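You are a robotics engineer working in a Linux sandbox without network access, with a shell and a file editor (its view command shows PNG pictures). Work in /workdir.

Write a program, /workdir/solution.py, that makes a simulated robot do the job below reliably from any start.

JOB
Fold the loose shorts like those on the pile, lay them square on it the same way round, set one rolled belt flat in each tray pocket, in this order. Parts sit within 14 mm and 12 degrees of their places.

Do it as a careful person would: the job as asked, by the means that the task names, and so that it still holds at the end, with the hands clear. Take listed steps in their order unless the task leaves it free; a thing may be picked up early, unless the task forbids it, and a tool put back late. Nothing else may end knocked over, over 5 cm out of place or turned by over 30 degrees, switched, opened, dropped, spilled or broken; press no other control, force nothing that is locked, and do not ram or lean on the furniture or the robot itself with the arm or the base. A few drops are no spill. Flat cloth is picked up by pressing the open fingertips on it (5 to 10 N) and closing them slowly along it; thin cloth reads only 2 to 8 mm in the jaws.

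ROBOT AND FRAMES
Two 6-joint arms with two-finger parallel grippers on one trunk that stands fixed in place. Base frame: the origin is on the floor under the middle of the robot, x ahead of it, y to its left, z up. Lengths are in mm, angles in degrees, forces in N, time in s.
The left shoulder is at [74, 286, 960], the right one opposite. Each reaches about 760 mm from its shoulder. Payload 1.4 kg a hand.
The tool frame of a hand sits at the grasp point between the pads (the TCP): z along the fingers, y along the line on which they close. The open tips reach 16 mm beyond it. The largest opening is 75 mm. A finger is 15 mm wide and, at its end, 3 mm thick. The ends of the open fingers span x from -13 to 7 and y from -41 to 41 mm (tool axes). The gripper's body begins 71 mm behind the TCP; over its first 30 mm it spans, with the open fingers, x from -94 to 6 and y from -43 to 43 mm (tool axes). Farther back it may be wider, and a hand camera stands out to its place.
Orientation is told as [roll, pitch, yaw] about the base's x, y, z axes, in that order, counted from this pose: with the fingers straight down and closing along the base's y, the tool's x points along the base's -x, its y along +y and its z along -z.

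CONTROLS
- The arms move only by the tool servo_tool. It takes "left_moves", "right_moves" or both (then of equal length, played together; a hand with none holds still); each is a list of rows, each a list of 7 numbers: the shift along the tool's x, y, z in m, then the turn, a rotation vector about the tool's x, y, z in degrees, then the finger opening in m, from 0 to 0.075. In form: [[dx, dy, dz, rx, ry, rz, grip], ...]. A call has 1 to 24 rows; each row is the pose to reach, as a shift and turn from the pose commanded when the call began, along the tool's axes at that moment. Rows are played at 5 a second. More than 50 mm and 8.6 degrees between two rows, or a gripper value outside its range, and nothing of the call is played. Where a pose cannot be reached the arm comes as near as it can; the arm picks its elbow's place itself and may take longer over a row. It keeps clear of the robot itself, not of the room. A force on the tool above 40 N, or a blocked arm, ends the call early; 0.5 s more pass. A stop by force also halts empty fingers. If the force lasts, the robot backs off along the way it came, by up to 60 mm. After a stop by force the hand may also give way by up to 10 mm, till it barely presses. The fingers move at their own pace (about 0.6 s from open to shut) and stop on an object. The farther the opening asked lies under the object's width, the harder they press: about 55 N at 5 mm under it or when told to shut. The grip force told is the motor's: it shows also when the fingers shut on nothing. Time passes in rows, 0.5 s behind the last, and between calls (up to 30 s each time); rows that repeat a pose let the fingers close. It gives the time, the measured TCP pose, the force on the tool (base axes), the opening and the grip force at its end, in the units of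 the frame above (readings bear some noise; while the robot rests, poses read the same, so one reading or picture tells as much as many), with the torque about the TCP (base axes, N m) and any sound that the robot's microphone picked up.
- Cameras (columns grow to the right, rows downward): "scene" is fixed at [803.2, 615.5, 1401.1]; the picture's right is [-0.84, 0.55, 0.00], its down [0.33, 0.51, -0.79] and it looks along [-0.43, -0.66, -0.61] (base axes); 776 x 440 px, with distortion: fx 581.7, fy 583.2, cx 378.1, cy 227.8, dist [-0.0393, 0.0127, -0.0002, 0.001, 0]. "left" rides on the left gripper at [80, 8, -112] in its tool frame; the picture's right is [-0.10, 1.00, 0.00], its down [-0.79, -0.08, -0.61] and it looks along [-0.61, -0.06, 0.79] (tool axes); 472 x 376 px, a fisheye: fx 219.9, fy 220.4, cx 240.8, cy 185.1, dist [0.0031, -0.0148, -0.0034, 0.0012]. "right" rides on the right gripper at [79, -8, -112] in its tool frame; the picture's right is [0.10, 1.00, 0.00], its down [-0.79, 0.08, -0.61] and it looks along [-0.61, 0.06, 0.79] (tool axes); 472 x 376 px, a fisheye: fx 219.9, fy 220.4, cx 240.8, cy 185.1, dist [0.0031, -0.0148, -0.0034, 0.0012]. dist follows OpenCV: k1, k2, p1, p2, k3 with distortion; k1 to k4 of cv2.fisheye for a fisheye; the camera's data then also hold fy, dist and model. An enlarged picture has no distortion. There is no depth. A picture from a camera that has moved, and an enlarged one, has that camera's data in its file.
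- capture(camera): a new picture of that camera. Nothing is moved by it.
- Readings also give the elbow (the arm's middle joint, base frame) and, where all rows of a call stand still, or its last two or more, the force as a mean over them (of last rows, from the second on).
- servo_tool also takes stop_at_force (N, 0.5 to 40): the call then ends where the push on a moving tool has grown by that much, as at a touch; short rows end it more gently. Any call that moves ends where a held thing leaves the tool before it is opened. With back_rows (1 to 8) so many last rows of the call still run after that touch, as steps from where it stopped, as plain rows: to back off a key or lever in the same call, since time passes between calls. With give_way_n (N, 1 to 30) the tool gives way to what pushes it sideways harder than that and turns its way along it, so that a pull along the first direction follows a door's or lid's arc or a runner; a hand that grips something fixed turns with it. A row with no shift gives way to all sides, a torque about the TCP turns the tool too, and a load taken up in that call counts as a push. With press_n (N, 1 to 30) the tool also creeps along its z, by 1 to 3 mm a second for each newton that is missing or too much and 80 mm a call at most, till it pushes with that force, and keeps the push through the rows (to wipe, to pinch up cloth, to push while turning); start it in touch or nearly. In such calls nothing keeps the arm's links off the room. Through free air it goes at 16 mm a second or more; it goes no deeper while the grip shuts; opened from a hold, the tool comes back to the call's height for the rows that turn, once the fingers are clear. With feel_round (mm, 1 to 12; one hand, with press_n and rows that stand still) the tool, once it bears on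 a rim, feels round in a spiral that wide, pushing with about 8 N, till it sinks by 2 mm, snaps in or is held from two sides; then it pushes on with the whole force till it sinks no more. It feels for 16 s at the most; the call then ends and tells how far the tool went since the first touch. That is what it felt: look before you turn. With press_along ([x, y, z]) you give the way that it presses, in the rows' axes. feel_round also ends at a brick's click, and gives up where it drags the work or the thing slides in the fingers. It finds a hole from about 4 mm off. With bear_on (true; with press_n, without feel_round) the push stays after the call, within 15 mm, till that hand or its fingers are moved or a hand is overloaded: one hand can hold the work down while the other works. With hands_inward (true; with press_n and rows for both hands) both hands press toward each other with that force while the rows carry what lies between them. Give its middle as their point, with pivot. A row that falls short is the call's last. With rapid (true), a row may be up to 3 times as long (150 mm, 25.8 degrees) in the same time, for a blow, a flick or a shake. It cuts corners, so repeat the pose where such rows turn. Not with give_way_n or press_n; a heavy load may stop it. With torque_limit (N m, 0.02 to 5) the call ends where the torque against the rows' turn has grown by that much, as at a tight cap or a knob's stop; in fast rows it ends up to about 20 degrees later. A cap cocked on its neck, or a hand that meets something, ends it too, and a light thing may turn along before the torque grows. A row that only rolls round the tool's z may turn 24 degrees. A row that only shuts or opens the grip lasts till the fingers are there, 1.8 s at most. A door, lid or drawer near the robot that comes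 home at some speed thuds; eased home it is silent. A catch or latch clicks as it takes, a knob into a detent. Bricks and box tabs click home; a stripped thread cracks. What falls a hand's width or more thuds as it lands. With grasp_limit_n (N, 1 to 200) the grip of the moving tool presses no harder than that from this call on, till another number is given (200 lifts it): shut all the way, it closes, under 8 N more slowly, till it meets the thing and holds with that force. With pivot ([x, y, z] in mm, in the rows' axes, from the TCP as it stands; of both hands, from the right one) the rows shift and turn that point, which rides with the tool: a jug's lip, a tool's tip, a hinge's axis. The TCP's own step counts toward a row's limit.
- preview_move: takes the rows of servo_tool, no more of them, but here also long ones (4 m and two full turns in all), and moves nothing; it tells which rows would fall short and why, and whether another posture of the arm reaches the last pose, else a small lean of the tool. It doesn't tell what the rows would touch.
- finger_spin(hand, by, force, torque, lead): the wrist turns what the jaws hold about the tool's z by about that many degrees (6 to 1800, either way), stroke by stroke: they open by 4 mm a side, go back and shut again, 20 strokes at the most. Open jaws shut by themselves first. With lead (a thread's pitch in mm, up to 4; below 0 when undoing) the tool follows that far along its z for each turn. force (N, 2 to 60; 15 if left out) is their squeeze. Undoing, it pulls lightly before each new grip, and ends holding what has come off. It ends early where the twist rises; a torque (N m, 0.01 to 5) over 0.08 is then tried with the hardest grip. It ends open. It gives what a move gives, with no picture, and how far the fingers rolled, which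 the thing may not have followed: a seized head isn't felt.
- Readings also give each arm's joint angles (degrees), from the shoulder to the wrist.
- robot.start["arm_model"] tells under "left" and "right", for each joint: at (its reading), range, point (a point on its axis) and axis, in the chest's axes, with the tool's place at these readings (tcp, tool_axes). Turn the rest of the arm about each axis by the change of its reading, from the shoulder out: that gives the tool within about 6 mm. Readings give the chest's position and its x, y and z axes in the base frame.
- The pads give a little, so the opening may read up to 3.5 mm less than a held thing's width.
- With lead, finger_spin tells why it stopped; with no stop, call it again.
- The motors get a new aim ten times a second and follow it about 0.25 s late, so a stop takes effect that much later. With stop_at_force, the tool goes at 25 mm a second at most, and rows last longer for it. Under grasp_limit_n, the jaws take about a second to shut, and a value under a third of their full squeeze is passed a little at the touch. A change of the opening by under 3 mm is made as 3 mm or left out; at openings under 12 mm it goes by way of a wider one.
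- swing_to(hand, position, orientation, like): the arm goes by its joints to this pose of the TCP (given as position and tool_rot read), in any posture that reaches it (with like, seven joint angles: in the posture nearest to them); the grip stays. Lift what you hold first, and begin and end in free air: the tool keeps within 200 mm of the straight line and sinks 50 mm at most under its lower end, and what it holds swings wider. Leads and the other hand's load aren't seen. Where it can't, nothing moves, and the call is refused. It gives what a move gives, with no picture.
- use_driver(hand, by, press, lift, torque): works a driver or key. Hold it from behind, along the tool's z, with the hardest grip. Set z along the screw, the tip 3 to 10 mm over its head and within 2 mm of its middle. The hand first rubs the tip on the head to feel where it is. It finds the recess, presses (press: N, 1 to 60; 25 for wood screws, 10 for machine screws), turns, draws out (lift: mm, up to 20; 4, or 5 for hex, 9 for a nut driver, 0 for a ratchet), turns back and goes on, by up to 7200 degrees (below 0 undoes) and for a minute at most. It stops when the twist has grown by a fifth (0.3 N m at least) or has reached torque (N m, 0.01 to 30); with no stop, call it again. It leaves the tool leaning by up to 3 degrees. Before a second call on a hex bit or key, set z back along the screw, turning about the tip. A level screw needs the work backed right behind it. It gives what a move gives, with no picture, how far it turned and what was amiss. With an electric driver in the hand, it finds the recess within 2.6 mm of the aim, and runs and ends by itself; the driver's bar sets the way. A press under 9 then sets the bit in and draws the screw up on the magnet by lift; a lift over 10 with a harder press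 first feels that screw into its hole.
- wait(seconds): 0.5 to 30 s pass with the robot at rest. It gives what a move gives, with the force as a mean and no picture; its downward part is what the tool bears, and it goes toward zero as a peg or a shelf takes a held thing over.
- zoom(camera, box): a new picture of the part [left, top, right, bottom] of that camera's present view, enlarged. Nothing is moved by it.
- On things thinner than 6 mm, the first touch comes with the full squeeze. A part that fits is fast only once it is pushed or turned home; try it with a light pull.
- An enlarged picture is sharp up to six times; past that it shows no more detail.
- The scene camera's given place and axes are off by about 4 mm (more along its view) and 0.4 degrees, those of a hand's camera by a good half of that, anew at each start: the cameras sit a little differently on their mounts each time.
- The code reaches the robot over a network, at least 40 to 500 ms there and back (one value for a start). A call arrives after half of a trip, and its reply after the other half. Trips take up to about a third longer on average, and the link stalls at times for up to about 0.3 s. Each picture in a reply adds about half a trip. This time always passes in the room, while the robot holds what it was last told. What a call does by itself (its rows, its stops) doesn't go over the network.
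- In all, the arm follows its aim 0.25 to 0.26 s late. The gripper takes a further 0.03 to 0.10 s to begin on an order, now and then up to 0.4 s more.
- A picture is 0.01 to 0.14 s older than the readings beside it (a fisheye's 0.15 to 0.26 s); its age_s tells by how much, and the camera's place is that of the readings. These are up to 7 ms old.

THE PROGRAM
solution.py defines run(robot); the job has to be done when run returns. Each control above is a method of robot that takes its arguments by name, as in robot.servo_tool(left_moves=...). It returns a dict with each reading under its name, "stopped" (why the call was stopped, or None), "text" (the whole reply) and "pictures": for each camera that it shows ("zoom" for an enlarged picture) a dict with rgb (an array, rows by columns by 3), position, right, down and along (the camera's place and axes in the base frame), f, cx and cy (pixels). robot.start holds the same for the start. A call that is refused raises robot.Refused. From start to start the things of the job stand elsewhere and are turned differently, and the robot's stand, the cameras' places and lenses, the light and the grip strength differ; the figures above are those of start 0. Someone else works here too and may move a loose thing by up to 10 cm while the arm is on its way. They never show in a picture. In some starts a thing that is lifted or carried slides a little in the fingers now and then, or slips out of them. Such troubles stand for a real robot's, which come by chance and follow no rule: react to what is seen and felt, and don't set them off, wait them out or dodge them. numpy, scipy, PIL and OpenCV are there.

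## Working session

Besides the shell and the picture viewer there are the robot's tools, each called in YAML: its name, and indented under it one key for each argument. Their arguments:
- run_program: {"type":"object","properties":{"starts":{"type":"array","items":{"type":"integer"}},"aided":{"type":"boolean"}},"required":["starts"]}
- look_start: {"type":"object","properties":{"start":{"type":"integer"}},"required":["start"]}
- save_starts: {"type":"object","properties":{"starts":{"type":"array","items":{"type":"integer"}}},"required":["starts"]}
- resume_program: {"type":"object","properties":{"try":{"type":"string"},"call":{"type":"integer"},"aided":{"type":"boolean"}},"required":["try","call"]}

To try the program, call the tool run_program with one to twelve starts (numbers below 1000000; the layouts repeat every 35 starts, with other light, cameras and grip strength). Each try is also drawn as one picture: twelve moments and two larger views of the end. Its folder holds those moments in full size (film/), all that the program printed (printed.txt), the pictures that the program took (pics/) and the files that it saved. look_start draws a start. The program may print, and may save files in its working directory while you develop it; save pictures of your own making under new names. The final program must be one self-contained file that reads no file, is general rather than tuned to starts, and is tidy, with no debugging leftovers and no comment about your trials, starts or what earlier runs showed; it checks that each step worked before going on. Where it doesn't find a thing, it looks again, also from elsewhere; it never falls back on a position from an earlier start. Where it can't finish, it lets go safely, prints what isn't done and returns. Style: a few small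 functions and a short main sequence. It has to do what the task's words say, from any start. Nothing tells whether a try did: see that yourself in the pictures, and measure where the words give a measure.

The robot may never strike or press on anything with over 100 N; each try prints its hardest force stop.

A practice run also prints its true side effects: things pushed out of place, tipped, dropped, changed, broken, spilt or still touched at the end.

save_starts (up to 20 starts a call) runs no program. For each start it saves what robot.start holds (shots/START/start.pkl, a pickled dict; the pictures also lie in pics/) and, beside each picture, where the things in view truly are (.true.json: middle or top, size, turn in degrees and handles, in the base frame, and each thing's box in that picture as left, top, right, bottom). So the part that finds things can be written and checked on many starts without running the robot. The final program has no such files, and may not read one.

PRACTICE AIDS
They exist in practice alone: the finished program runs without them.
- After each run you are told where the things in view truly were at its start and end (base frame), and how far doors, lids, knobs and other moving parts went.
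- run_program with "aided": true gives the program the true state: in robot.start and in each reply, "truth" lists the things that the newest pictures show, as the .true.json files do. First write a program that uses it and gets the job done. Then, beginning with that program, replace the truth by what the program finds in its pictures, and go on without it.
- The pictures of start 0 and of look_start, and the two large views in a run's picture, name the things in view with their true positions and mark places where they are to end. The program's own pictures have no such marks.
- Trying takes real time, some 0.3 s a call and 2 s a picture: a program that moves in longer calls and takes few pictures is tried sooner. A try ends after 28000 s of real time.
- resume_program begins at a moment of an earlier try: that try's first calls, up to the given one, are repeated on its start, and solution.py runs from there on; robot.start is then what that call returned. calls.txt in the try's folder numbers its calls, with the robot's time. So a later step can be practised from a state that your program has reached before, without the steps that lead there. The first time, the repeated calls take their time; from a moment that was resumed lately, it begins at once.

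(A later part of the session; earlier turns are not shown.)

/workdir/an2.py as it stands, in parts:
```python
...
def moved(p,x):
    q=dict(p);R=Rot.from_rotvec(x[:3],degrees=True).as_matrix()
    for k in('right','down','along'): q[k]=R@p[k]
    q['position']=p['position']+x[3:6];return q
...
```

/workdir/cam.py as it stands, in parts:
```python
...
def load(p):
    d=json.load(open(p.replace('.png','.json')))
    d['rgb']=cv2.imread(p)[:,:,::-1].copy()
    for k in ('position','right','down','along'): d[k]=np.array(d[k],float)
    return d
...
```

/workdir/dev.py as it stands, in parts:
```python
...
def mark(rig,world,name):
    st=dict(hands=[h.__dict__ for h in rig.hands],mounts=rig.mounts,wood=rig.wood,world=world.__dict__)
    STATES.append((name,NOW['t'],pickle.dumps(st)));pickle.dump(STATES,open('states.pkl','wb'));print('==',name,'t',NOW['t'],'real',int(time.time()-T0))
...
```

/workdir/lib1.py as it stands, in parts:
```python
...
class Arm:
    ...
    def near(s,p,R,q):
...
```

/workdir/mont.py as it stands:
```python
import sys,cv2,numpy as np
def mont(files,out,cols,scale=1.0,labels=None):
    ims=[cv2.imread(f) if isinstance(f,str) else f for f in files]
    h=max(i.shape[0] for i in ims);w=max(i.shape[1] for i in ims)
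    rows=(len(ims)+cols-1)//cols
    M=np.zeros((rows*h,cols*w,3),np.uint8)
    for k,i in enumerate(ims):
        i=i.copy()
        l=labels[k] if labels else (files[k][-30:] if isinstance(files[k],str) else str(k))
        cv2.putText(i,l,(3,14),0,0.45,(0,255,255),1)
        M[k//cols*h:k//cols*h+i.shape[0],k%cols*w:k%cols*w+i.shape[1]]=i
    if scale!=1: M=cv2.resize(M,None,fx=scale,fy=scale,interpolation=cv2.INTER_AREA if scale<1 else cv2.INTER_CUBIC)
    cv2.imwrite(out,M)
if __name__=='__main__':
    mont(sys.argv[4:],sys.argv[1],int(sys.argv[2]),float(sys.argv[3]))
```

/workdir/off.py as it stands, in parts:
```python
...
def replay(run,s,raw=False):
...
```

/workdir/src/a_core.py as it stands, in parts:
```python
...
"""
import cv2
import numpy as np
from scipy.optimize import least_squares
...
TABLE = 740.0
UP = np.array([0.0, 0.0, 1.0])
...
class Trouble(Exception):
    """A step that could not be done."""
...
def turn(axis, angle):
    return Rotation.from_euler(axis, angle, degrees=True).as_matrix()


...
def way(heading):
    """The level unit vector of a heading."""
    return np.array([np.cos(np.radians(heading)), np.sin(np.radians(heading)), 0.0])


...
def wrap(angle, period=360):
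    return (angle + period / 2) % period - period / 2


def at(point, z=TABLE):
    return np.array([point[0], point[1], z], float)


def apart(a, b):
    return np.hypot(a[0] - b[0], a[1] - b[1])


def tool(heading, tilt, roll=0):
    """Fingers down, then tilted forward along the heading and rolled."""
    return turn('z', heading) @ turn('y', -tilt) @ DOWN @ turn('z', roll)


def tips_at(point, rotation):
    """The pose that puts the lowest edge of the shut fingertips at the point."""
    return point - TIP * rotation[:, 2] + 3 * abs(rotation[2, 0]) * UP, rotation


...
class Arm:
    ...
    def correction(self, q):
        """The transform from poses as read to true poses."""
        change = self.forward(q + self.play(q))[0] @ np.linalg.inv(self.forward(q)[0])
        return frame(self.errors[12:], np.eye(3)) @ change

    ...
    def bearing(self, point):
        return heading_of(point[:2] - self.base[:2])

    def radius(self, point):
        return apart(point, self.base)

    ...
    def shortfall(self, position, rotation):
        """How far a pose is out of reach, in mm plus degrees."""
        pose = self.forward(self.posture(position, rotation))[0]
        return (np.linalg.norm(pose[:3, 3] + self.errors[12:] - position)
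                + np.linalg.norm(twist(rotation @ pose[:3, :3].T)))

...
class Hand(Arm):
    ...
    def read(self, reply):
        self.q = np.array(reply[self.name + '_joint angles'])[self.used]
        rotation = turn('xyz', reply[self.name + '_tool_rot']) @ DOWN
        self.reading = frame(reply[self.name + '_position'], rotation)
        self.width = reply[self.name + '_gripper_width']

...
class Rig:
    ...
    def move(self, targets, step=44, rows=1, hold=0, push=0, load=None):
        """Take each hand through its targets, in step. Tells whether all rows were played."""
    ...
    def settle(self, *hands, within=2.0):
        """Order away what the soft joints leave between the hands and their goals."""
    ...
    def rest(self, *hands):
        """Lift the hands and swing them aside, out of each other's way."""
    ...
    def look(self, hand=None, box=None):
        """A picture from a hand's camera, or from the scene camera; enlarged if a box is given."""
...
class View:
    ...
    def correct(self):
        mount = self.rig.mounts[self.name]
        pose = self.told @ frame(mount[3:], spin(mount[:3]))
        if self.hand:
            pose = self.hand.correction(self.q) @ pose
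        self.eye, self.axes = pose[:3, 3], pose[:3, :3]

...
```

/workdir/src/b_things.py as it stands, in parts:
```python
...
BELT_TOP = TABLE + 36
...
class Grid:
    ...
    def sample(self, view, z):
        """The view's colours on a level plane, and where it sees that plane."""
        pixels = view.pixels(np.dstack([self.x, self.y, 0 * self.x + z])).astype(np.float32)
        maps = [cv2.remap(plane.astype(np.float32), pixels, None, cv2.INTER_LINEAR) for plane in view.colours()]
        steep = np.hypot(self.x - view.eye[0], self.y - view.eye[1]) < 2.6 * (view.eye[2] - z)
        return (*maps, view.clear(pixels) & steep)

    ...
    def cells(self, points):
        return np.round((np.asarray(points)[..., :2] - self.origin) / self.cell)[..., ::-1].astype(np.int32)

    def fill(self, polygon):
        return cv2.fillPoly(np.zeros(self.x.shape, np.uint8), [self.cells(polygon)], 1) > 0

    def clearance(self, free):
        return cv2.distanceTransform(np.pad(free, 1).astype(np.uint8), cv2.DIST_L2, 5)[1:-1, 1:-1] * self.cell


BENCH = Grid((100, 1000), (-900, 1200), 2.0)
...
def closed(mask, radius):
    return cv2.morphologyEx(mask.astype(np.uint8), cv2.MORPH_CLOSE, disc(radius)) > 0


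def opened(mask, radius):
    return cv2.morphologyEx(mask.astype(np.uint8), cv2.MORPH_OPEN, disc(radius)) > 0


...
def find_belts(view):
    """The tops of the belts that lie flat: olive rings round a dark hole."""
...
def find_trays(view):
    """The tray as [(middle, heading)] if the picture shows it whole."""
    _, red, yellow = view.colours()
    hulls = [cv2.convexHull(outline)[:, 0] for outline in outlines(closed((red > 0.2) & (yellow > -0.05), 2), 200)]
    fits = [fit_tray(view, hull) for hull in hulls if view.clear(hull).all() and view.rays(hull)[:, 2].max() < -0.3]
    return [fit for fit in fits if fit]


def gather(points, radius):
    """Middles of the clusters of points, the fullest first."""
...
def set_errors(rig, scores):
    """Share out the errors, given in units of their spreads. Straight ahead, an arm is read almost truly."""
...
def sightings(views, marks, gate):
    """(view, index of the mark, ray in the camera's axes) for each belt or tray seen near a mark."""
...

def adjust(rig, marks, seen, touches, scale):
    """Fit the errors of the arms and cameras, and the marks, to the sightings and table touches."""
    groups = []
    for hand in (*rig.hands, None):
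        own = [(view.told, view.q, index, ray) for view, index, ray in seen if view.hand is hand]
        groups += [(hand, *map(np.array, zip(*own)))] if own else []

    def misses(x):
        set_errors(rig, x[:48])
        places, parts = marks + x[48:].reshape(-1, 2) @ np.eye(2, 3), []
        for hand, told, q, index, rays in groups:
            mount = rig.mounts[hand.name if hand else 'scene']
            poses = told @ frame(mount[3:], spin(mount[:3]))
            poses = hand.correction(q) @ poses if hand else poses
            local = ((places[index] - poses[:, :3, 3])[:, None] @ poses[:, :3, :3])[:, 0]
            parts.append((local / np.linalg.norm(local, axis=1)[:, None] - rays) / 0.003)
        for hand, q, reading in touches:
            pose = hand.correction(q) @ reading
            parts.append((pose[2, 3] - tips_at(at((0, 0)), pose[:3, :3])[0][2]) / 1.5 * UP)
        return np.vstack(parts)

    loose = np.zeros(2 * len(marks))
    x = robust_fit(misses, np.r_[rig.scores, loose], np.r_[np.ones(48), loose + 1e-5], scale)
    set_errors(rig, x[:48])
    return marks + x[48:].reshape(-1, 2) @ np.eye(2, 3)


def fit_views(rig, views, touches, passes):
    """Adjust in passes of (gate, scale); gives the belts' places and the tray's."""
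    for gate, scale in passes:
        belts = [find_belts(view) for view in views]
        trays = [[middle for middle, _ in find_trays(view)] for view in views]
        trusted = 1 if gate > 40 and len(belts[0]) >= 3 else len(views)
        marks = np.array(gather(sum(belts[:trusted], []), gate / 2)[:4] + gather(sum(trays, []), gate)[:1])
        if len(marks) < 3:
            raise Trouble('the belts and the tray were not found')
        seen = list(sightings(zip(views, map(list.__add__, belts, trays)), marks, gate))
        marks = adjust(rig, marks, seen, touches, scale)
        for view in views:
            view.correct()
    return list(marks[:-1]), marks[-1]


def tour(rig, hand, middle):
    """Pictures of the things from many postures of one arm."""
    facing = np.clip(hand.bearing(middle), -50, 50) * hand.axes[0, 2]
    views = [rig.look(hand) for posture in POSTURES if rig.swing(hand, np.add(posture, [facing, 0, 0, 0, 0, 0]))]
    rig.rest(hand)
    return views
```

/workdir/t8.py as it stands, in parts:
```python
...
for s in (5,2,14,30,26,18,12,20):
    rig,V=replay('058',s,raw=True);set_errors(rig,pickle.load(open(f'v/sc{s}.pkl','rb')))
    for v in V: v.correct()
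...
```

View /workdir/v/a.png

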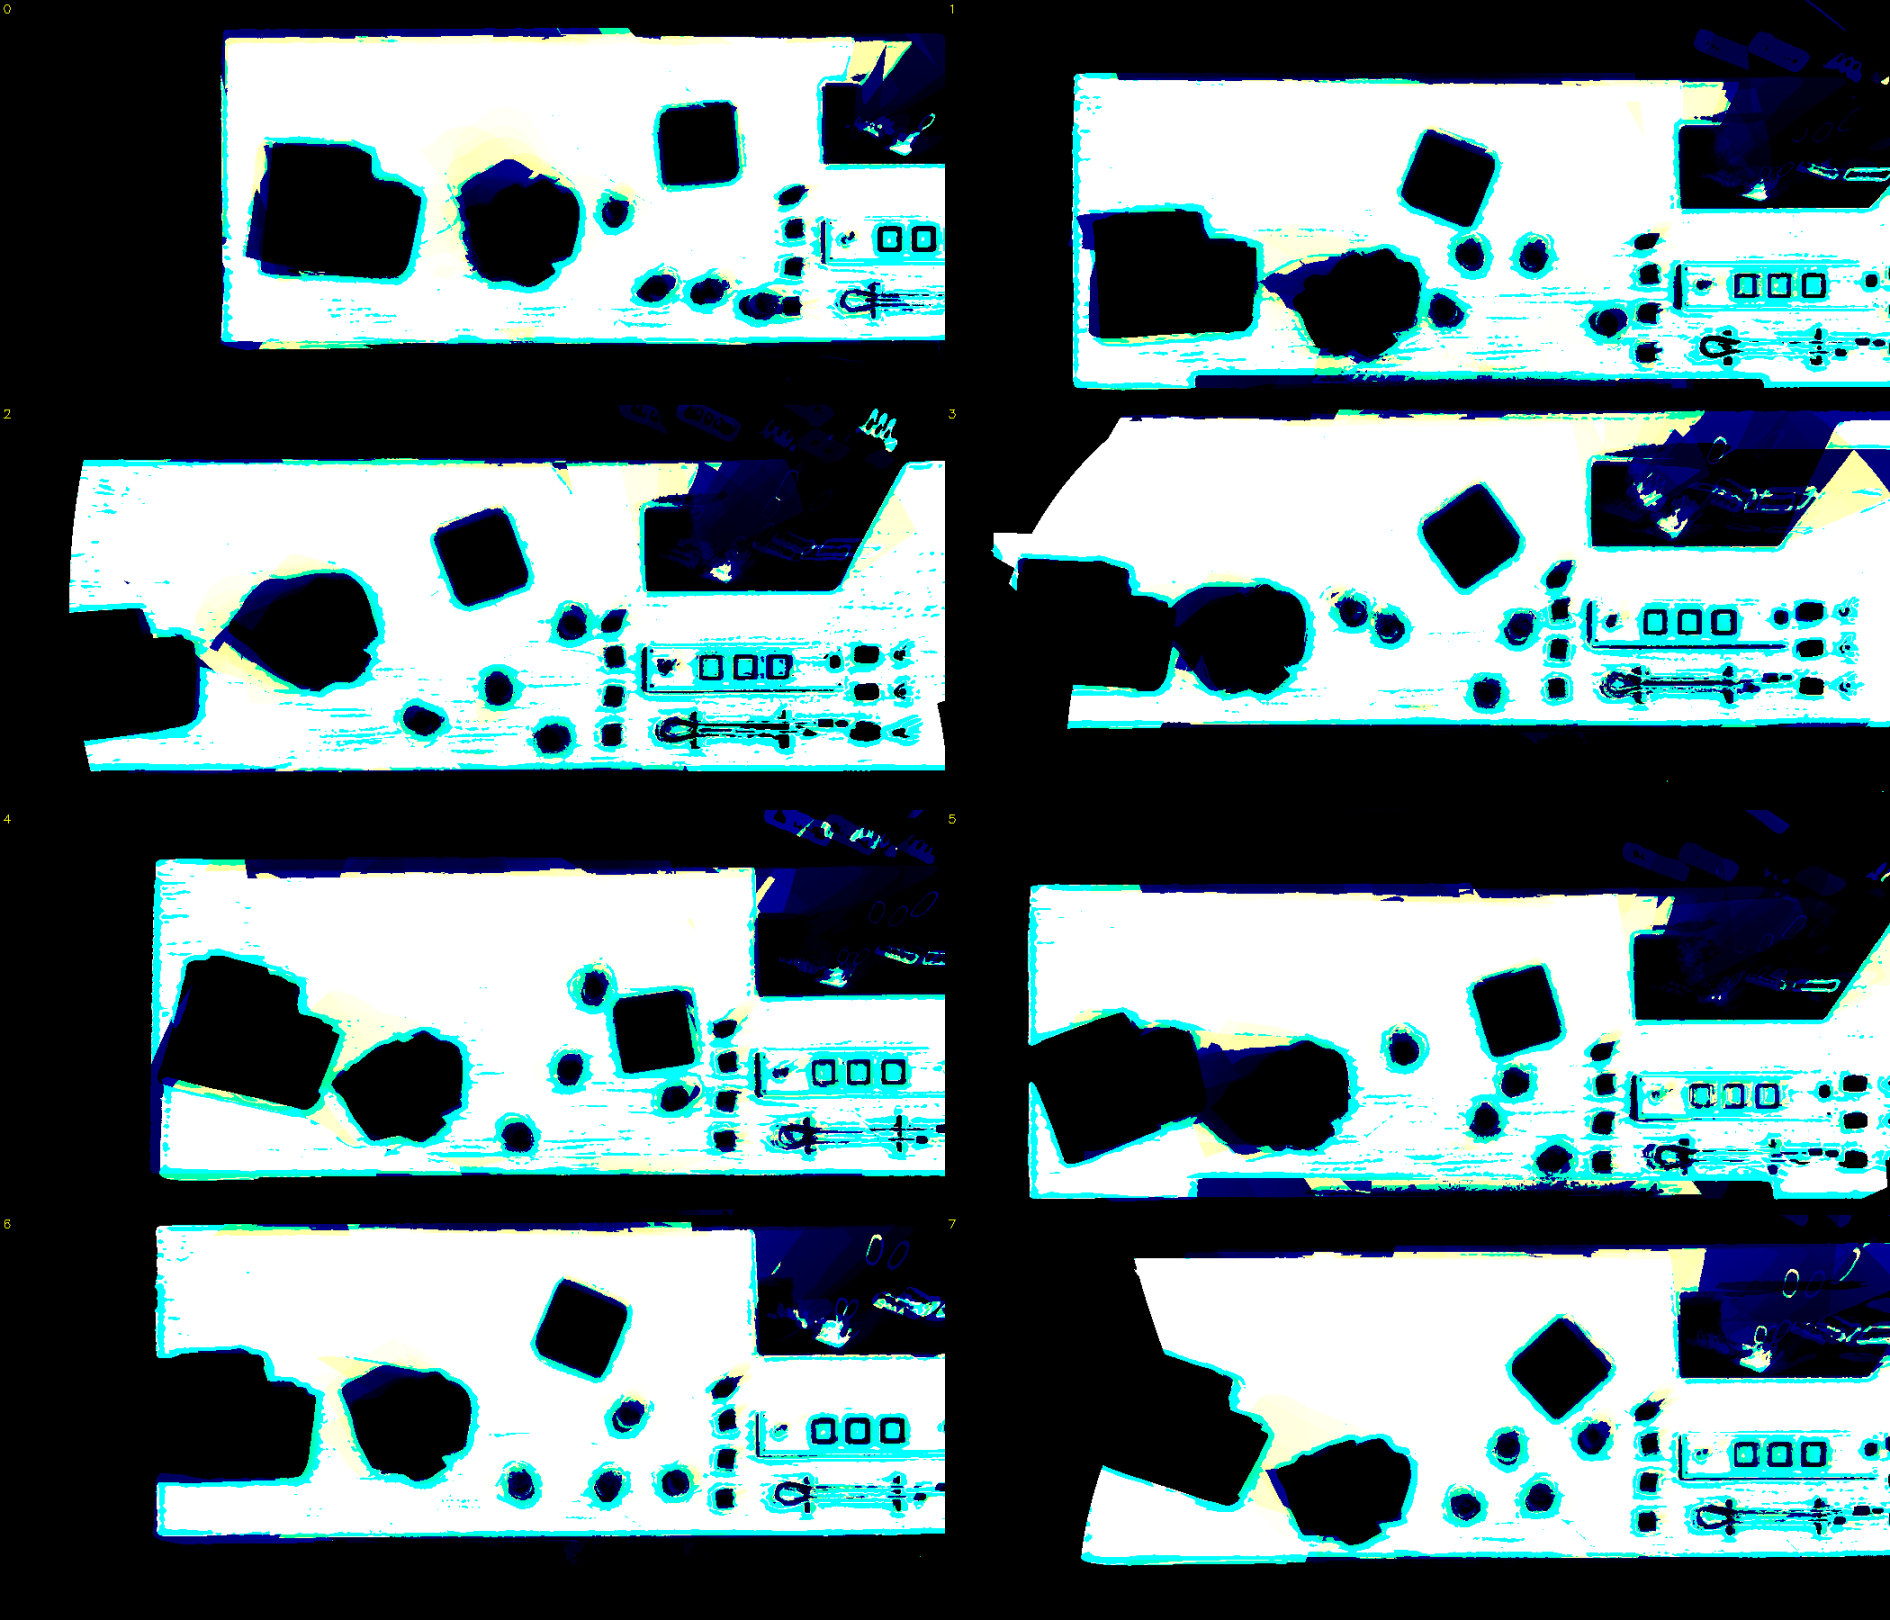

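```bash
cd /workdir; cat > src/c_parts.py <<'E'
# ---------------------------------------------------------------- the table

CORNERS = np.array([[1, 1, 0], [1, -1, 0], [-1, -1, 0], [-1, 1, 0]])
LAY_AREA = np.array([[30, 225], [-180, 285], [-330, 325], [-480, 325], [-480, -325], [-330, -325], [-180, -285], [30, -225]])
CAMERA = np.array([80, 0, -112])  # in the tool frame
EASY_REACH = 655


class World:
    """What is known of the table and the things on it."""
    belts = tray = home = edge = free = waist = None


def square(middle, heading, half):
    return at(middle) + half * CORNERS @ turn('z', heading).T


def distances(point):
    return np.hypot(BENCH.x - point[0], BENCH.y - point[1])


def aim(hand, point, distance):
    """A pose with the fingers pointing at the point, from as nearly above as the arm gets."""
    rotations = [tool(hand.bearing(point), tilt) for tilt in range(10, 70, 5)]
    poses = [(point - distance * rotation[:, 2], rotation) for rotation in rotations]
    return next((pose for pose in poses if hand.shortfall(*pose) < 3), None) or aim(
        hand, at(hand.base + 0.9 * (point - hand.base), point[2]), distance)


def peek(rig, hand, point, distance=170):
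    rig.move({hand: aim(hand, point, distance)}, hold=1)
    return rig.look(hand)


def vote(views, z, test):
    """Where on a level plane most views, the nearer ones counting more, pass a colour test."""
    passed = total = 1e-30
    for view in views:
        *colours, seen = BENCH.sample(view, z)
        weight = seen * (1 if view.hand else 16) / np.hypot(distances(view.eye), view.eye[2] - z) ** 4
        passed, total = passed + weight * test(*colours), total + weight
    return (passed - 1e-30) / total


def is_wood(light, red, yellow):
    return (red + yellow > -0.13) & (red < 0.09) & (abs(yellow) < 0.13) & (light > -0.6)


def is_cloth(light, red, yellow):
    return (red + yellow < -0.5) & (yellow < -0.2)


def sight_tray(views, near):
    """The tray's middle and heading; of its four like headings, the one nearest to near."""
    trays = [tray for view in views for tray in find_trays(view)]
    if not trays:
        return None
    middle = gather([place for place, _ in trays], 10)[0]
    turns = [heading for place, heading in trays if apart(place, middle) < 15]
    heading = np.degrees(np.angle(np.exp(4j * np.radians(turns)).sum())) / 4
    return middle, near + wrap(heading - near, 90)


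def map_table(world, views):
    """Where the table is free, or will be once the belts, the tray and the heap are moved."""
    wood = vote(views, TABLE + 8, is_wood) > 0.6
    rows = wood[:, (BENCH.y[0] > -200) & (BENCH.y[0] < 500)].mean(1)
    world.edge = BENCH.x[np.argmax(rows > 0.5), 0]
    loose = BENCH.fill(square(*world.tray, 95)) | (BENCH.clearance(vote(views, TABLE + 8, is_cloth) < 0.3) < 40)
    for belt in world.belts:
        loose |= distances(belt) < 50
    taken = closed(~(wood | loose), 3)
    world.free = ~closed(opened(taken, 1) | (BENCH.x < world.edge), 20)


def survey(rig, world):
    """Calibrate the arms and cameras on the belts and the tray, and map the table."""
    rig.move({hand: (None, None, 0) for hand in rig.hands})
    rig.rest(*rig.hands)
    views = [rig.look()]
    things = find_belts(views[0]) + [middle for middle, _ in find_trays(views[0])]
    middle = np.median(things, axis=0) if things else at((500, 0))
    for hand in rig.hands[::-1]:
        views += tour(rig, hand, middle)
    for y in (middle[1] - 250, max(middle[1] - 500, -750)):
        place = np.array([400, y, 1080])
        rig.move({rig.right: (place, tool(rig.right.bearing(place), 0))})
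        views.append(rig.look(rig.right))
    world.belts = fit_views(rig, views, [(70, 8), (24, 3), (14, 1.5)])
    world.tray = world.home = sight_tray(views, 0)
    if len(world.belts) < 4 or not world.tray:
        raise Trouble('the four belts and the tray were not all found')
    map_table(world, views)


def filling_place(hand, world):
    """Where the tray can be filled: at home, or a straight push short of it. Gives the push too."""
    middle, heading = world.home
    for short in range(0, 200, 5):
        for push in sorted(heading + 90 * np.arange(-2, 3), key=lambda a: abs(wrap(a - hand.bearing(middle))))[:2]:
            place = middle - short * way(push)
            if (max(map(hand.radius, square(place, heading, 36))) < EASY_REACH
                    and (short == 0 or world.free[BENCH.fill(square(place, heading, 80))].all())):
                return place, push
    raise Trouble('the tray stands out of reach')


def tray_spot(hand, world, area):
    """Where the tray can wait beside the area, or None."""
    if not area[BENCH.fill(square(*world.tray, 78))].any():
        return world.tray
    room = cv2.erode((world.free & ~area).astype(np.uint8), np.ones((81, 81), np.uint8)) > 0
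    costs = np.where(room & (BENCH.y < world.waist[1]), distances(hand.base), np.inf)
    best = np.unravel_index(costs.argmin(), costs.shape)
    return (at((BENCH.x[best], BENCH.y[best])), world.tray[1] - wrap(world.tray[1], 90)) if costs[best] < 720 else None


def belt_spots(hand, world, barred, reach):
    """Where each belt can wait outside the barred part of the table, or None."""
    radii, room = distances(hand.base), BENCH.clearance(world.free)
    beside = BENCH.clearance(~barred)
    usable = (room > 50) & (beside > 30) & (radii > 280) & (radii < reach)
    spots = {i: belt for i, belt in enumerate(world.belts) if beside[tuple(BENCH.cells(belt)[::-1])] > 26}
    for i in sorted(set(range(4)) - set(spots), key=lambda i: hand.radius(world.belts[i])):
        for spot in spots.values():
            usable &= distances(spot) > 82
        if not usable.any():
            return None
        best = np.unravel_index(np.where(usable, radii - 5 * np.minimum(room, 62), np.inf).argmin(), radii.shape)
        spots[i] = at((BENCH.x[best], BENCH.y[best]), BELT_TOP)
    return spots


def plan_table(hand, world):
    """Choose where the shorts are spread out. Gives the waiting places of the tray and the belts."""
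    trays = [world.home, (filling_place(hand, world)[0], world.home[1])]
    for reach in (EASY_REACH, 690):
        for y in range(0, 260, 10):
            world.waist = at((max(680, world.edge + 425), y))
            area = BENCH.fill(LAY_AREA + world.waist[:2])
            if (area & ~world.free & (BENCH.x > world.edge + 30) & (BENCH.y < y)).sum() > 25:
                continue
            spot = tray_spot(hand, world, area)
            if spot:
                barred = area | np.any([BENCH.fill(square(*tray, 92)) for tray in trays + [spot]], axis=0)
                spots = belt_spots(hand, world, barred, reach)
                if spots:
                    return spot, spots
    raise Trouble('there is no room to spread out the shorts')


# ---------------------------------------------------------------- handling the belts and the tray

def strain(hand, world, pose):
    """Zero for a pose in reach that keeps the wrist off the robot's base and the camera off the things."""
    camera, wrist = pose[0] + pose[1] @ CAMERA, pose[0] - 200 * pose[1][:, 2]
    crowded = not world.free[distances(camera) < 35].all() and camera[0] > world.edge
    crowded |= any(apart(belt, camera) < 60 for belt in world.belts)
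    return (max(0, hand.shortfall(*pose) - 2) + max(0, min(195 - wrist[0], 975 - wrist[2]))
            + max(0, TABLE + (65 if crowded else 28) - camera[2]))


def lower(rig, hand, pose, opening=None):
    """Come down on a pose from straight above."""
    position, rotation = pose
    ready = rig.move({hand: [(position + 65 * UP, rotation, opening), (position + 24 * UP, None)]}, hold=1)
    if ready:
        rig.settle(hand, within=1.5)
    return ready and rig.move({hand: pose}, rows=3, hold=1)


def rise(rig, hand, height=65, opening=None):
    """Open or shut the fingers, then go straight up."""
    if opening is not None:
        rig.move({hand: (None, None, opening)})
    risen = rig.move({hand: (hand.goal[0] + height * UP, None)}, rows=3)
    hand.trim = np.zeros(3)
    return risen


def sight_belt(rig, hand, world, index):
    """Look for one belt from above its last known place, then from farther off."""
    others = world.belts[:index] + world.belts[index + 1:]
    for distance in (170, 320, None):
        if not distance:
            rig.rest(*rig.hands)
        view = peek(rig, hand, world.belts[index], distance) if distance else rig.look()
        found = [belt for belt in find_belts(view) if all(apart(belt, other) > 30 for other in others)]
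        if found:
            return min(found, key=lambda belt: apart(belt, world.belts[index]))
    raise Trouble('a belt was lost from sight')


def belt_poses(hand, world, start, goal):
    """Poses for taking a belt and setting it down, as like in tilt as can be."""
    tilts = np.arange(0, 56, 5)
    ends = [[tips_at(top + 5 * way(hand.bearing(top)) - 15 * UP, tool(hand.bearing(top), tilt)) for tilt in tilts]
            for top in (start, goal)]
    first, second = np.array([[strain(hand, world, pose) for pose in poses] for poses in ends])
    costs = 10 * (first[:, None] + second) + abs(tilts[:, None] - tilts) + 0.1 * abs(tilts - 30)
    i, j = np.unravel_index(costs.argmin(), costs.shape)
    return ends[0][i], ends[1][j]


def carry_belt(rig, hand, world, index, goal):
    """One try at setting a belt down with its top at the goal."""
    pick, place = belt_poses(hand, world, world.belts[index], goal)
    held = lower(rig, hand, pick, 75) and rise(rig, hand, opening=0) and 46 < hand.width < 62
    if held:
        held = lower(rig, hand, place) and 46 < hand.width < 62
        world.belts[index] = goal if held else at(hand.pose()[0], BELT_TOP)
    rise(rig, hand, opening=63 if held else 75)
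    if not held:
        rig.rest(hand)


def hand_over(rig, world, index):
    """The left hand brings a belt to free table that the right hand reaches easily."""
    room = BENCH.clearance(world.free & ~BENCH.fill(square(*world.tray, 90)))
    for other in world.belts:
        room = np.minimum(room, distances(other) - 30)
    costs = np.where(room > 70, np.maximum(distances(rig.left.base), distances(rig.right.base)), np.inf)
    best = np.unravel_index(costs.argmin(), costs.shape)
    rig.rest(rig.right)
    carry_belt(rig, rig.left, world, index, at((BENCH.x[best], BENCH.y[best]), BELT_TOP))
    rig.rest(rig.left)


def move_belt(rig, world, index, goal, within):
    """Carry a belt till it is seen at the goal."""
    hand, carried = rig.right, False
    for _ in range(8):
        known, world.belts[index] = world.belts[index], sight_belt(rig, hand, world, index)
        if apart(world.belts[index], goal) < within:
            return
        if apart(world.belts[index], known) > 40:
            continue
        if hand.radius(known) > 690:
            hand_over(rig, world, index)
        else:
            carry_belt(rig, hand, world, index, goal)
    raise Trouble('a belt could not be set down in its place')


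def check_tray(rig, world):
    """Look for the tray from above its last known place, then from farther off."""
    for distance in (200, 340, None):
        if not distance:
            rig.rest(*rig.hands)
        tray = sight_tray([peek(rig, rig.right, world.tray[0], distance) if distance else rig.look()], world.tray[1])
        if tray:
            known, world.tray = world.tray, tray
            return apart(tray[0], known[0])
    raise Trouble('the tray was lost from sight')


def tray_poses(hand, world, goal):
    """Poses for holding the tray by a wall or a divider, where it stands and at the goal."""
    options = []
    for quarter in range(0, 360, 90):
        if abs(wrap(world.tray[1] + quarter - hand.bearing(world.tray[0]))) < 70:
            for side, tilt in product((0, 73, -73), range(25, 56, 5)):
                poses = [tips_at(at(middle, TABLE + 10) + turn('z', heading + quarter) @ [-38, side, 0],
                                 tool(heading + quarter, tilt)) for middle, heading in (world.tray, goal)]
                options.append((sum(strain(hand, world, pose) for pose in poses) + abs(side) / 40 + tilt / 50, poses))
    return min(options, key=lambda option: option[0])[1]


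def move_tray(rig, world, goal):
    """Carry the empty tray till it is seen at the goal."""
    hand = rig.right
    for _ in range(6):
        shifted = check_tray(rig, world)
        if apart(world.tray[0], goal[0]) < 8 and abs(world.tray[1] - goal[1]) < 5:
            return
        if shifted < 40:
            pick, place = tray_poses(hand, world, goal)
            held = lower(rig, hand, pick, 34) and rise(rig, hand, opening=0) and hand.width > 0.5
            if held and lower(rig, hand, place):
                world.tray = goal
            rise(rig, hand, opening=30)
            if world.tray is not goal:
                rig.rest(hand)
    raise Trouble('the tray could not be moved')


def push_tray(rig, world, heading):
    """Slide the filled tray home with the open fingers."""
    hand = rig.right
    for _ in range(3):
        check_tray(rig, world)
        heading = world.tray[1] + 90 * round((heading - world.tray[1]) / 90)
        short = (world.home[0] - world.tray[0]) @ way(heading)
        if short < 6:
            return
        options = [[tips_at(at(world.tray[0], TABLE + 6) + (along - 80) * way(heading), tool(heading, tilt))
                    for along in (-15, short)] for tilt in range(25, 56, 5)]
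        start, end = min(options, key=lambda poses: sum(strain(hand, world, pose) for pose in poses))
        if lower(rig, hand, start, 75):
            rig.move({hand: end}, step=10, hold=1)
            rig.settle(hand)
            rig.move({hand: (end[0] - 15 * way(heading), None)}, rows=2)
        rise(rig, hand)
        world.tray = world.tray[0] + short * way(heading), world.tray[1]


def clear_table(rig, world):
    """Set the belts and the tray aside, to make room for the shorts."""
    spot, spots = plan_table(rig.right, world)
    for index, goal in spots.items():
        if goal is not world.belts[index]:
            move_belt(rig, world, index, goal, 12)
    if spot is not world.tray:
        move_tray(rig, world, spot)
    rig.rest(rig.right)


def fill_tray(rig, world):
    """Bring the tray back and set a belt in each pocket, the far ones first."""
    hand = rig.right
    place, heading = filling_place(hand, world)
    move_tray(rig, world, (place, world.home[1]))
    belts = sorted(range(4), key=lambda i: -hand.radius(world.belts[i]))
    pockets = sorted(range(4), key=lambda i: -hand.radius(square(*world.tray, 36)[i]))
    for index, pocket in zip(belts, pockets):
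        move_belt(rig, world, index, at(square(*world.tray, 36)[pocket], BELT_TOP + 4), 10)
    push_tray(rig, world, heading)
    rig.rest(hand)
E
python3 - <<'E'
import re
p='/workdir/src/b_things.py';s=open(p).read()
s=s.replace("def adjust(rig, marks, seen, touches, scale):\n    \"\"\"Fit the errors of the arms and cameras, and the marks, to the sightings and table touches.\"\"\"","def adjust(rig, marks, seen, scale):\n    \"\"\"Fit the errors of the arms and cameras, and the marks, to the sightings.\"\"\"")
s=s.replace("""        for hand, q, reading in touches:
            pose = hand.correction(q) @ reading
            parts.append((pose[2, 3] - tips_at(at((0, 0)), pose[:3, :3])[0][2]) / 1.5 * UP)
""","")
s=s.replace("def fit_views(rig, views, touches, passes):\n    \"\"\"Adjust in passes of (gate, scale); gives the belts' places and the tray's.\"\"\"","def fit_views(rig, views, passes):\n    \"\"\"Adjust in passes of (gate, scale); gives the belts' places.\"\"\"")
s=s.replace("adjust(rig, marks, seen, touches, scale)","adjust(rig, marks, seen, scale)").replace("return list(marks[:-1]), marks[-1]","return [mark for mark in marks if mark[2] == BELT_TOP]")
open(p,'w').write(s)
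p='/workdir/src/a_core.py';s=open(p).read()
s=s.replace("import cv2\n","from itertools import product\n\nimport cv2\n");open(p,'w').write(s)
E
cat > t11.py <<'E'
from off import *
import time,os
ims=[]
for s in (5,2,14,30,26,18,12,20,0,25,31,6):
    rig,V=replay('058',s,raw=True);V=V[:25];w=World()
    w.belts=fit_views(rig,V,[(70,8),(14,1.5)]);pickle.dump(rig.scores,open(f'v/sc{s}.pkl','wb'))
    w.tray=w.home=sight_tray(V,0);t=time.time();map_table(w,V);t1=time.time()
    im=np.dstack([w.free*200]*3).astype(np.uint8)
    try:
        spot,spots=plan_table(rig.right,w);fp=filling_place(rig.right,w)
        print(s,w.edge,w.waist,spot,[int(rig.right.radius(b)) for b in spots.values()],int(apart(fp[0],w.home[0])),round(t1-t,1),round(time.time()-t1,1))
        for P,c in ((LAY_AREA+w.waist[:2],(255,0,0)),(square(*spot,75),(0,0,255)),(square(*w.home,75),(0,128,255)),(square(fp[0],w.home[1],75),(0,255,255))): cv2.polylines(im,[BENCH.cells(P)],1,c)
        for b in spots.values(): cv2.circle(im,tuple(map(int,BENCH.cells(b))),13,(0,0,255),2)
    except Trouble as e: print(s,e)
    for b in w.belts: cv2.circle(im,tuple(map(int,BENCH.cells(b))),13,(0,128,0),1)
    ims.append(im[::-1,::-1][40:,150:].copy())
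mont(ims,'v/a.png',3,.72)
E
python3 t11.py
```

```text
5 238.0 [680.   0. 740.] (array([ 672.2, -352.1,  751. ]), np.float64(5.309397579426417)) [297, 317, 361, 365] 5 4.1 0.0
2 162.0 [680.   0. 740.] (array([ 346., -588.,  740.]), np.float64(0.0)) [367, 436, 466, 472] 59 4.2 0.1
14 190.0 [680. 190. 740.] (array([ 382., -442.,  740.]), np.float64(0.0)) [432, 452, 458, 461] 125 2.9 0.0
30 the tray stands out of reach
26 190.0 [680.   0. 740.] (array([ 398., -636.,  740.]), np.float64(0.0)) [305, 499, 528, 541] 0 3.0 0.0
18 162.0 [680.  90. 740.] (array([ 356., -508.,  740.]), np.float64(0.0)) [288, 401, 427, 479] 0 3.6 0.1
12 286.0 [711.   0. 740.] (array([ 498., -632.,  740.]), np.float64(0.0)) [355, 432, 394, 450] 150 3.2 0.0
20 238.0 [680.   0. 740.] (array([ 450., -622.,  740.]), np.float64(0.0)) [516, 532, 578, 590] 5 2.8 0.0
0 288.0 [713.   0. 740.] (array([ 500., -682.,  740.]), np.float64(0.0)) [415, 494, 576, 591] 5 3.4 0.1
25 240.0 [680.   0. 740.] (array([ 434., -640.,  740.]), np.float64(0.0)) [525, 546, 569, 594] 54 3.5 0.0
31 240.0 [680. 140. 740.] (array([ 432., -490.,  740.]), np.float64(0.0)) [480, 484, 518, 505] 124 3.7 0.1
6 there is no room to spread out the shorts
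```

View /workdir/v/a.png

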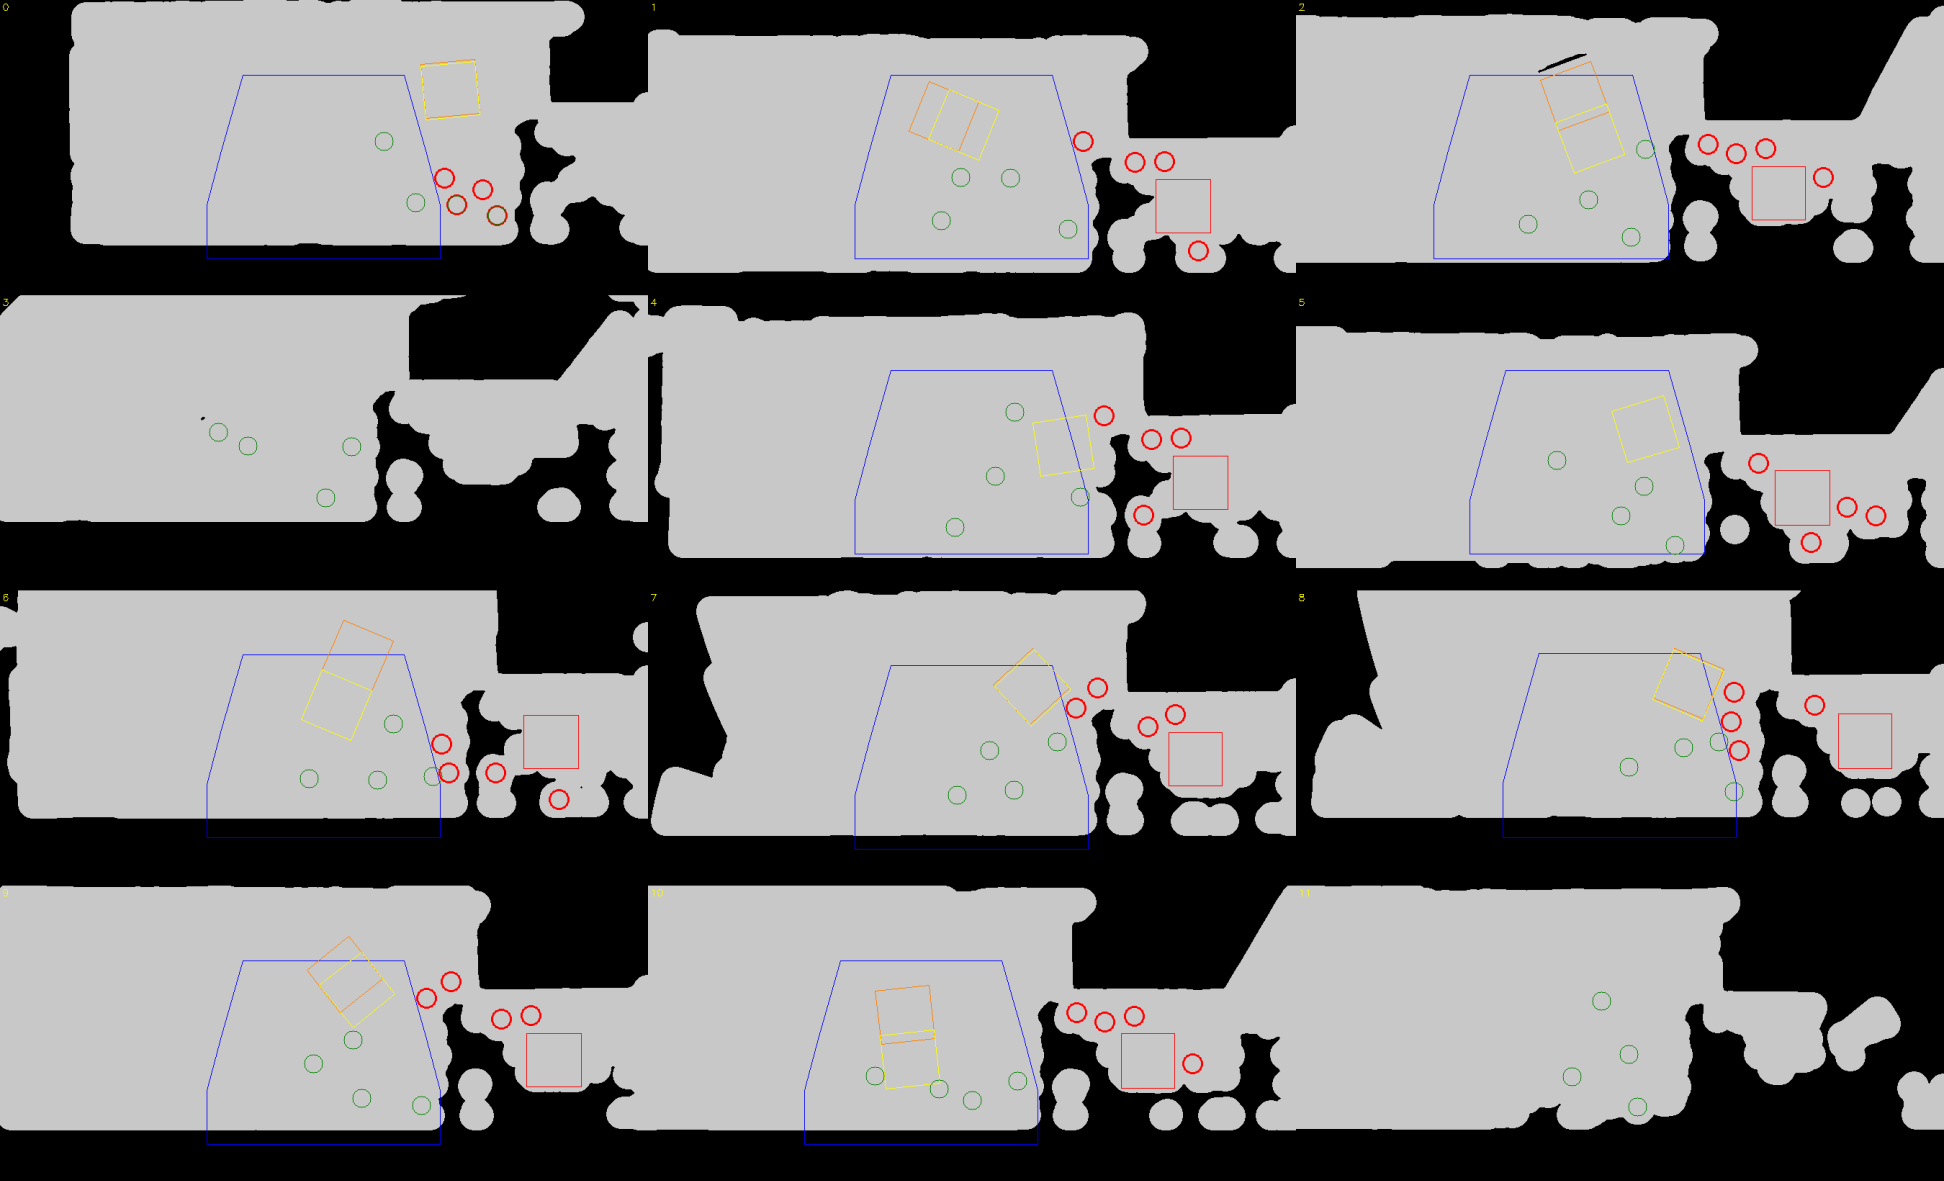

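```bash
cd /workdir; python3 - <<'E'
p='/workdir/src/c_parts.py';s=open(p).read()
s=s.replace("""    loose = BENCH.fill(square(*world.tray, 95)) | (BENCH.clearance(vote(views, TABLE + 8, is_cloth) < 0.3) < 40)
    for belt in world.belts:
        loose |= distances(belt) < 50
    taken = closed(~(wood | loose), 3)
    world.free = ~closed(opened(taken, 1) | (BENCH.x < world.edge), 20)
""","""    cloth = opened(vote(views, TABLE + 8, is_cloth) > 0.3, 10)
    loose = BENCH.fill(square(*world.tray, 90)) | (BENCH.clearance(~cloth) < 40)
    for belt in world.belts:
        loose |= distances(belt) < 45
    taken = ~(wood | loose) & (BENCH.x > world.edge + 20)
    taken &= opened(taken, 4) | (BENCH.clearance(~loose) > 30)
    world.free = ~closed(taken, 35) & (BENCH.x > world.edge)
""")
open(p,'w').write(s)
s=open('/workdir/t11.py').read()
s=s.replace("w.belts=fit_views(rig,V,[(70,8),(14,1.5)]);pickle.dump(rig.scores,open(f'v/sc{s}.pkl','wb'))","set_errors(rig,pickle.load(open(f'v/sc{s}.pkl','rb')));[v.correct() for v in V];w.belts=gather(sum([find_belts(v) for v in V],[]),8)[:4]")
s=s.replace("astype(np.uint8)\n","astype(np.uint8);im[vote(V,TABLE+8,is_wood)<.6]+=50\n")
open('/workdir/t11.py','w').write(s)
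E
python3 t11.py
```

```text
5 238.0 [680.   0. 740.] (array([ 672.2, -352.1,  751. ]), np.float64(5.309397579426417)) [297, 317, 361, 365] 5 4.2 2.1
2 162.0 [680.   0. 740.] (array([ 634., -350.,  740.]), np.float64(0.0)) [431, 485, 539, 576] 59 3.7 2.0
14 190.0 [680. 190. 740.] (array([ 354., -896.,  740.]), np.float64(0.0)) [435, 461, 497, 524] 125 3.8 2.3
30 the tray stands out of reach
26 190.0 [680.   0. 740.] (array([ 620., -354.,  740.]), np.float64(0.0)) [333, 499, 557, 608] 0 4.8 1.9
18 162.0 [680.  90. 740.] (array([ 676., -250.,  740.]), np.float64(0.0)) [394, 436, 476, 480] 0 3.1 1.9
12 286.0 [711.   0. 740.] (array([ 720., -334.,  740.]), np.float64(0.0)) [360, 438, 518, 591] 150 3.2 1.7
20 238.0 [680.  20. 740.] (array([ 682., -316.,  740.]), np.float64(0.0)) [440, 521, 572, 619] 5 4.1 2.2
0 288.0 [713.  10. 740.] (array([ 722., -326.,  740.]), np.float64(0.0)) [356, 434, 514, 594] 5 3.8 1.7
25 240.0 [680.  60. 740.] (array([ 668., -280.,  740.]), np.float64(0.0)) [298, 378, 460, 528] 54 4.1 2.3
31 240.0 [680. 140. 740.] (array([ 322., -882.,  740.]), np.float64(0.0)) [485, 575, 596, 608] 124 3.7 1.7
6 there is no room to spread out the shorts
```

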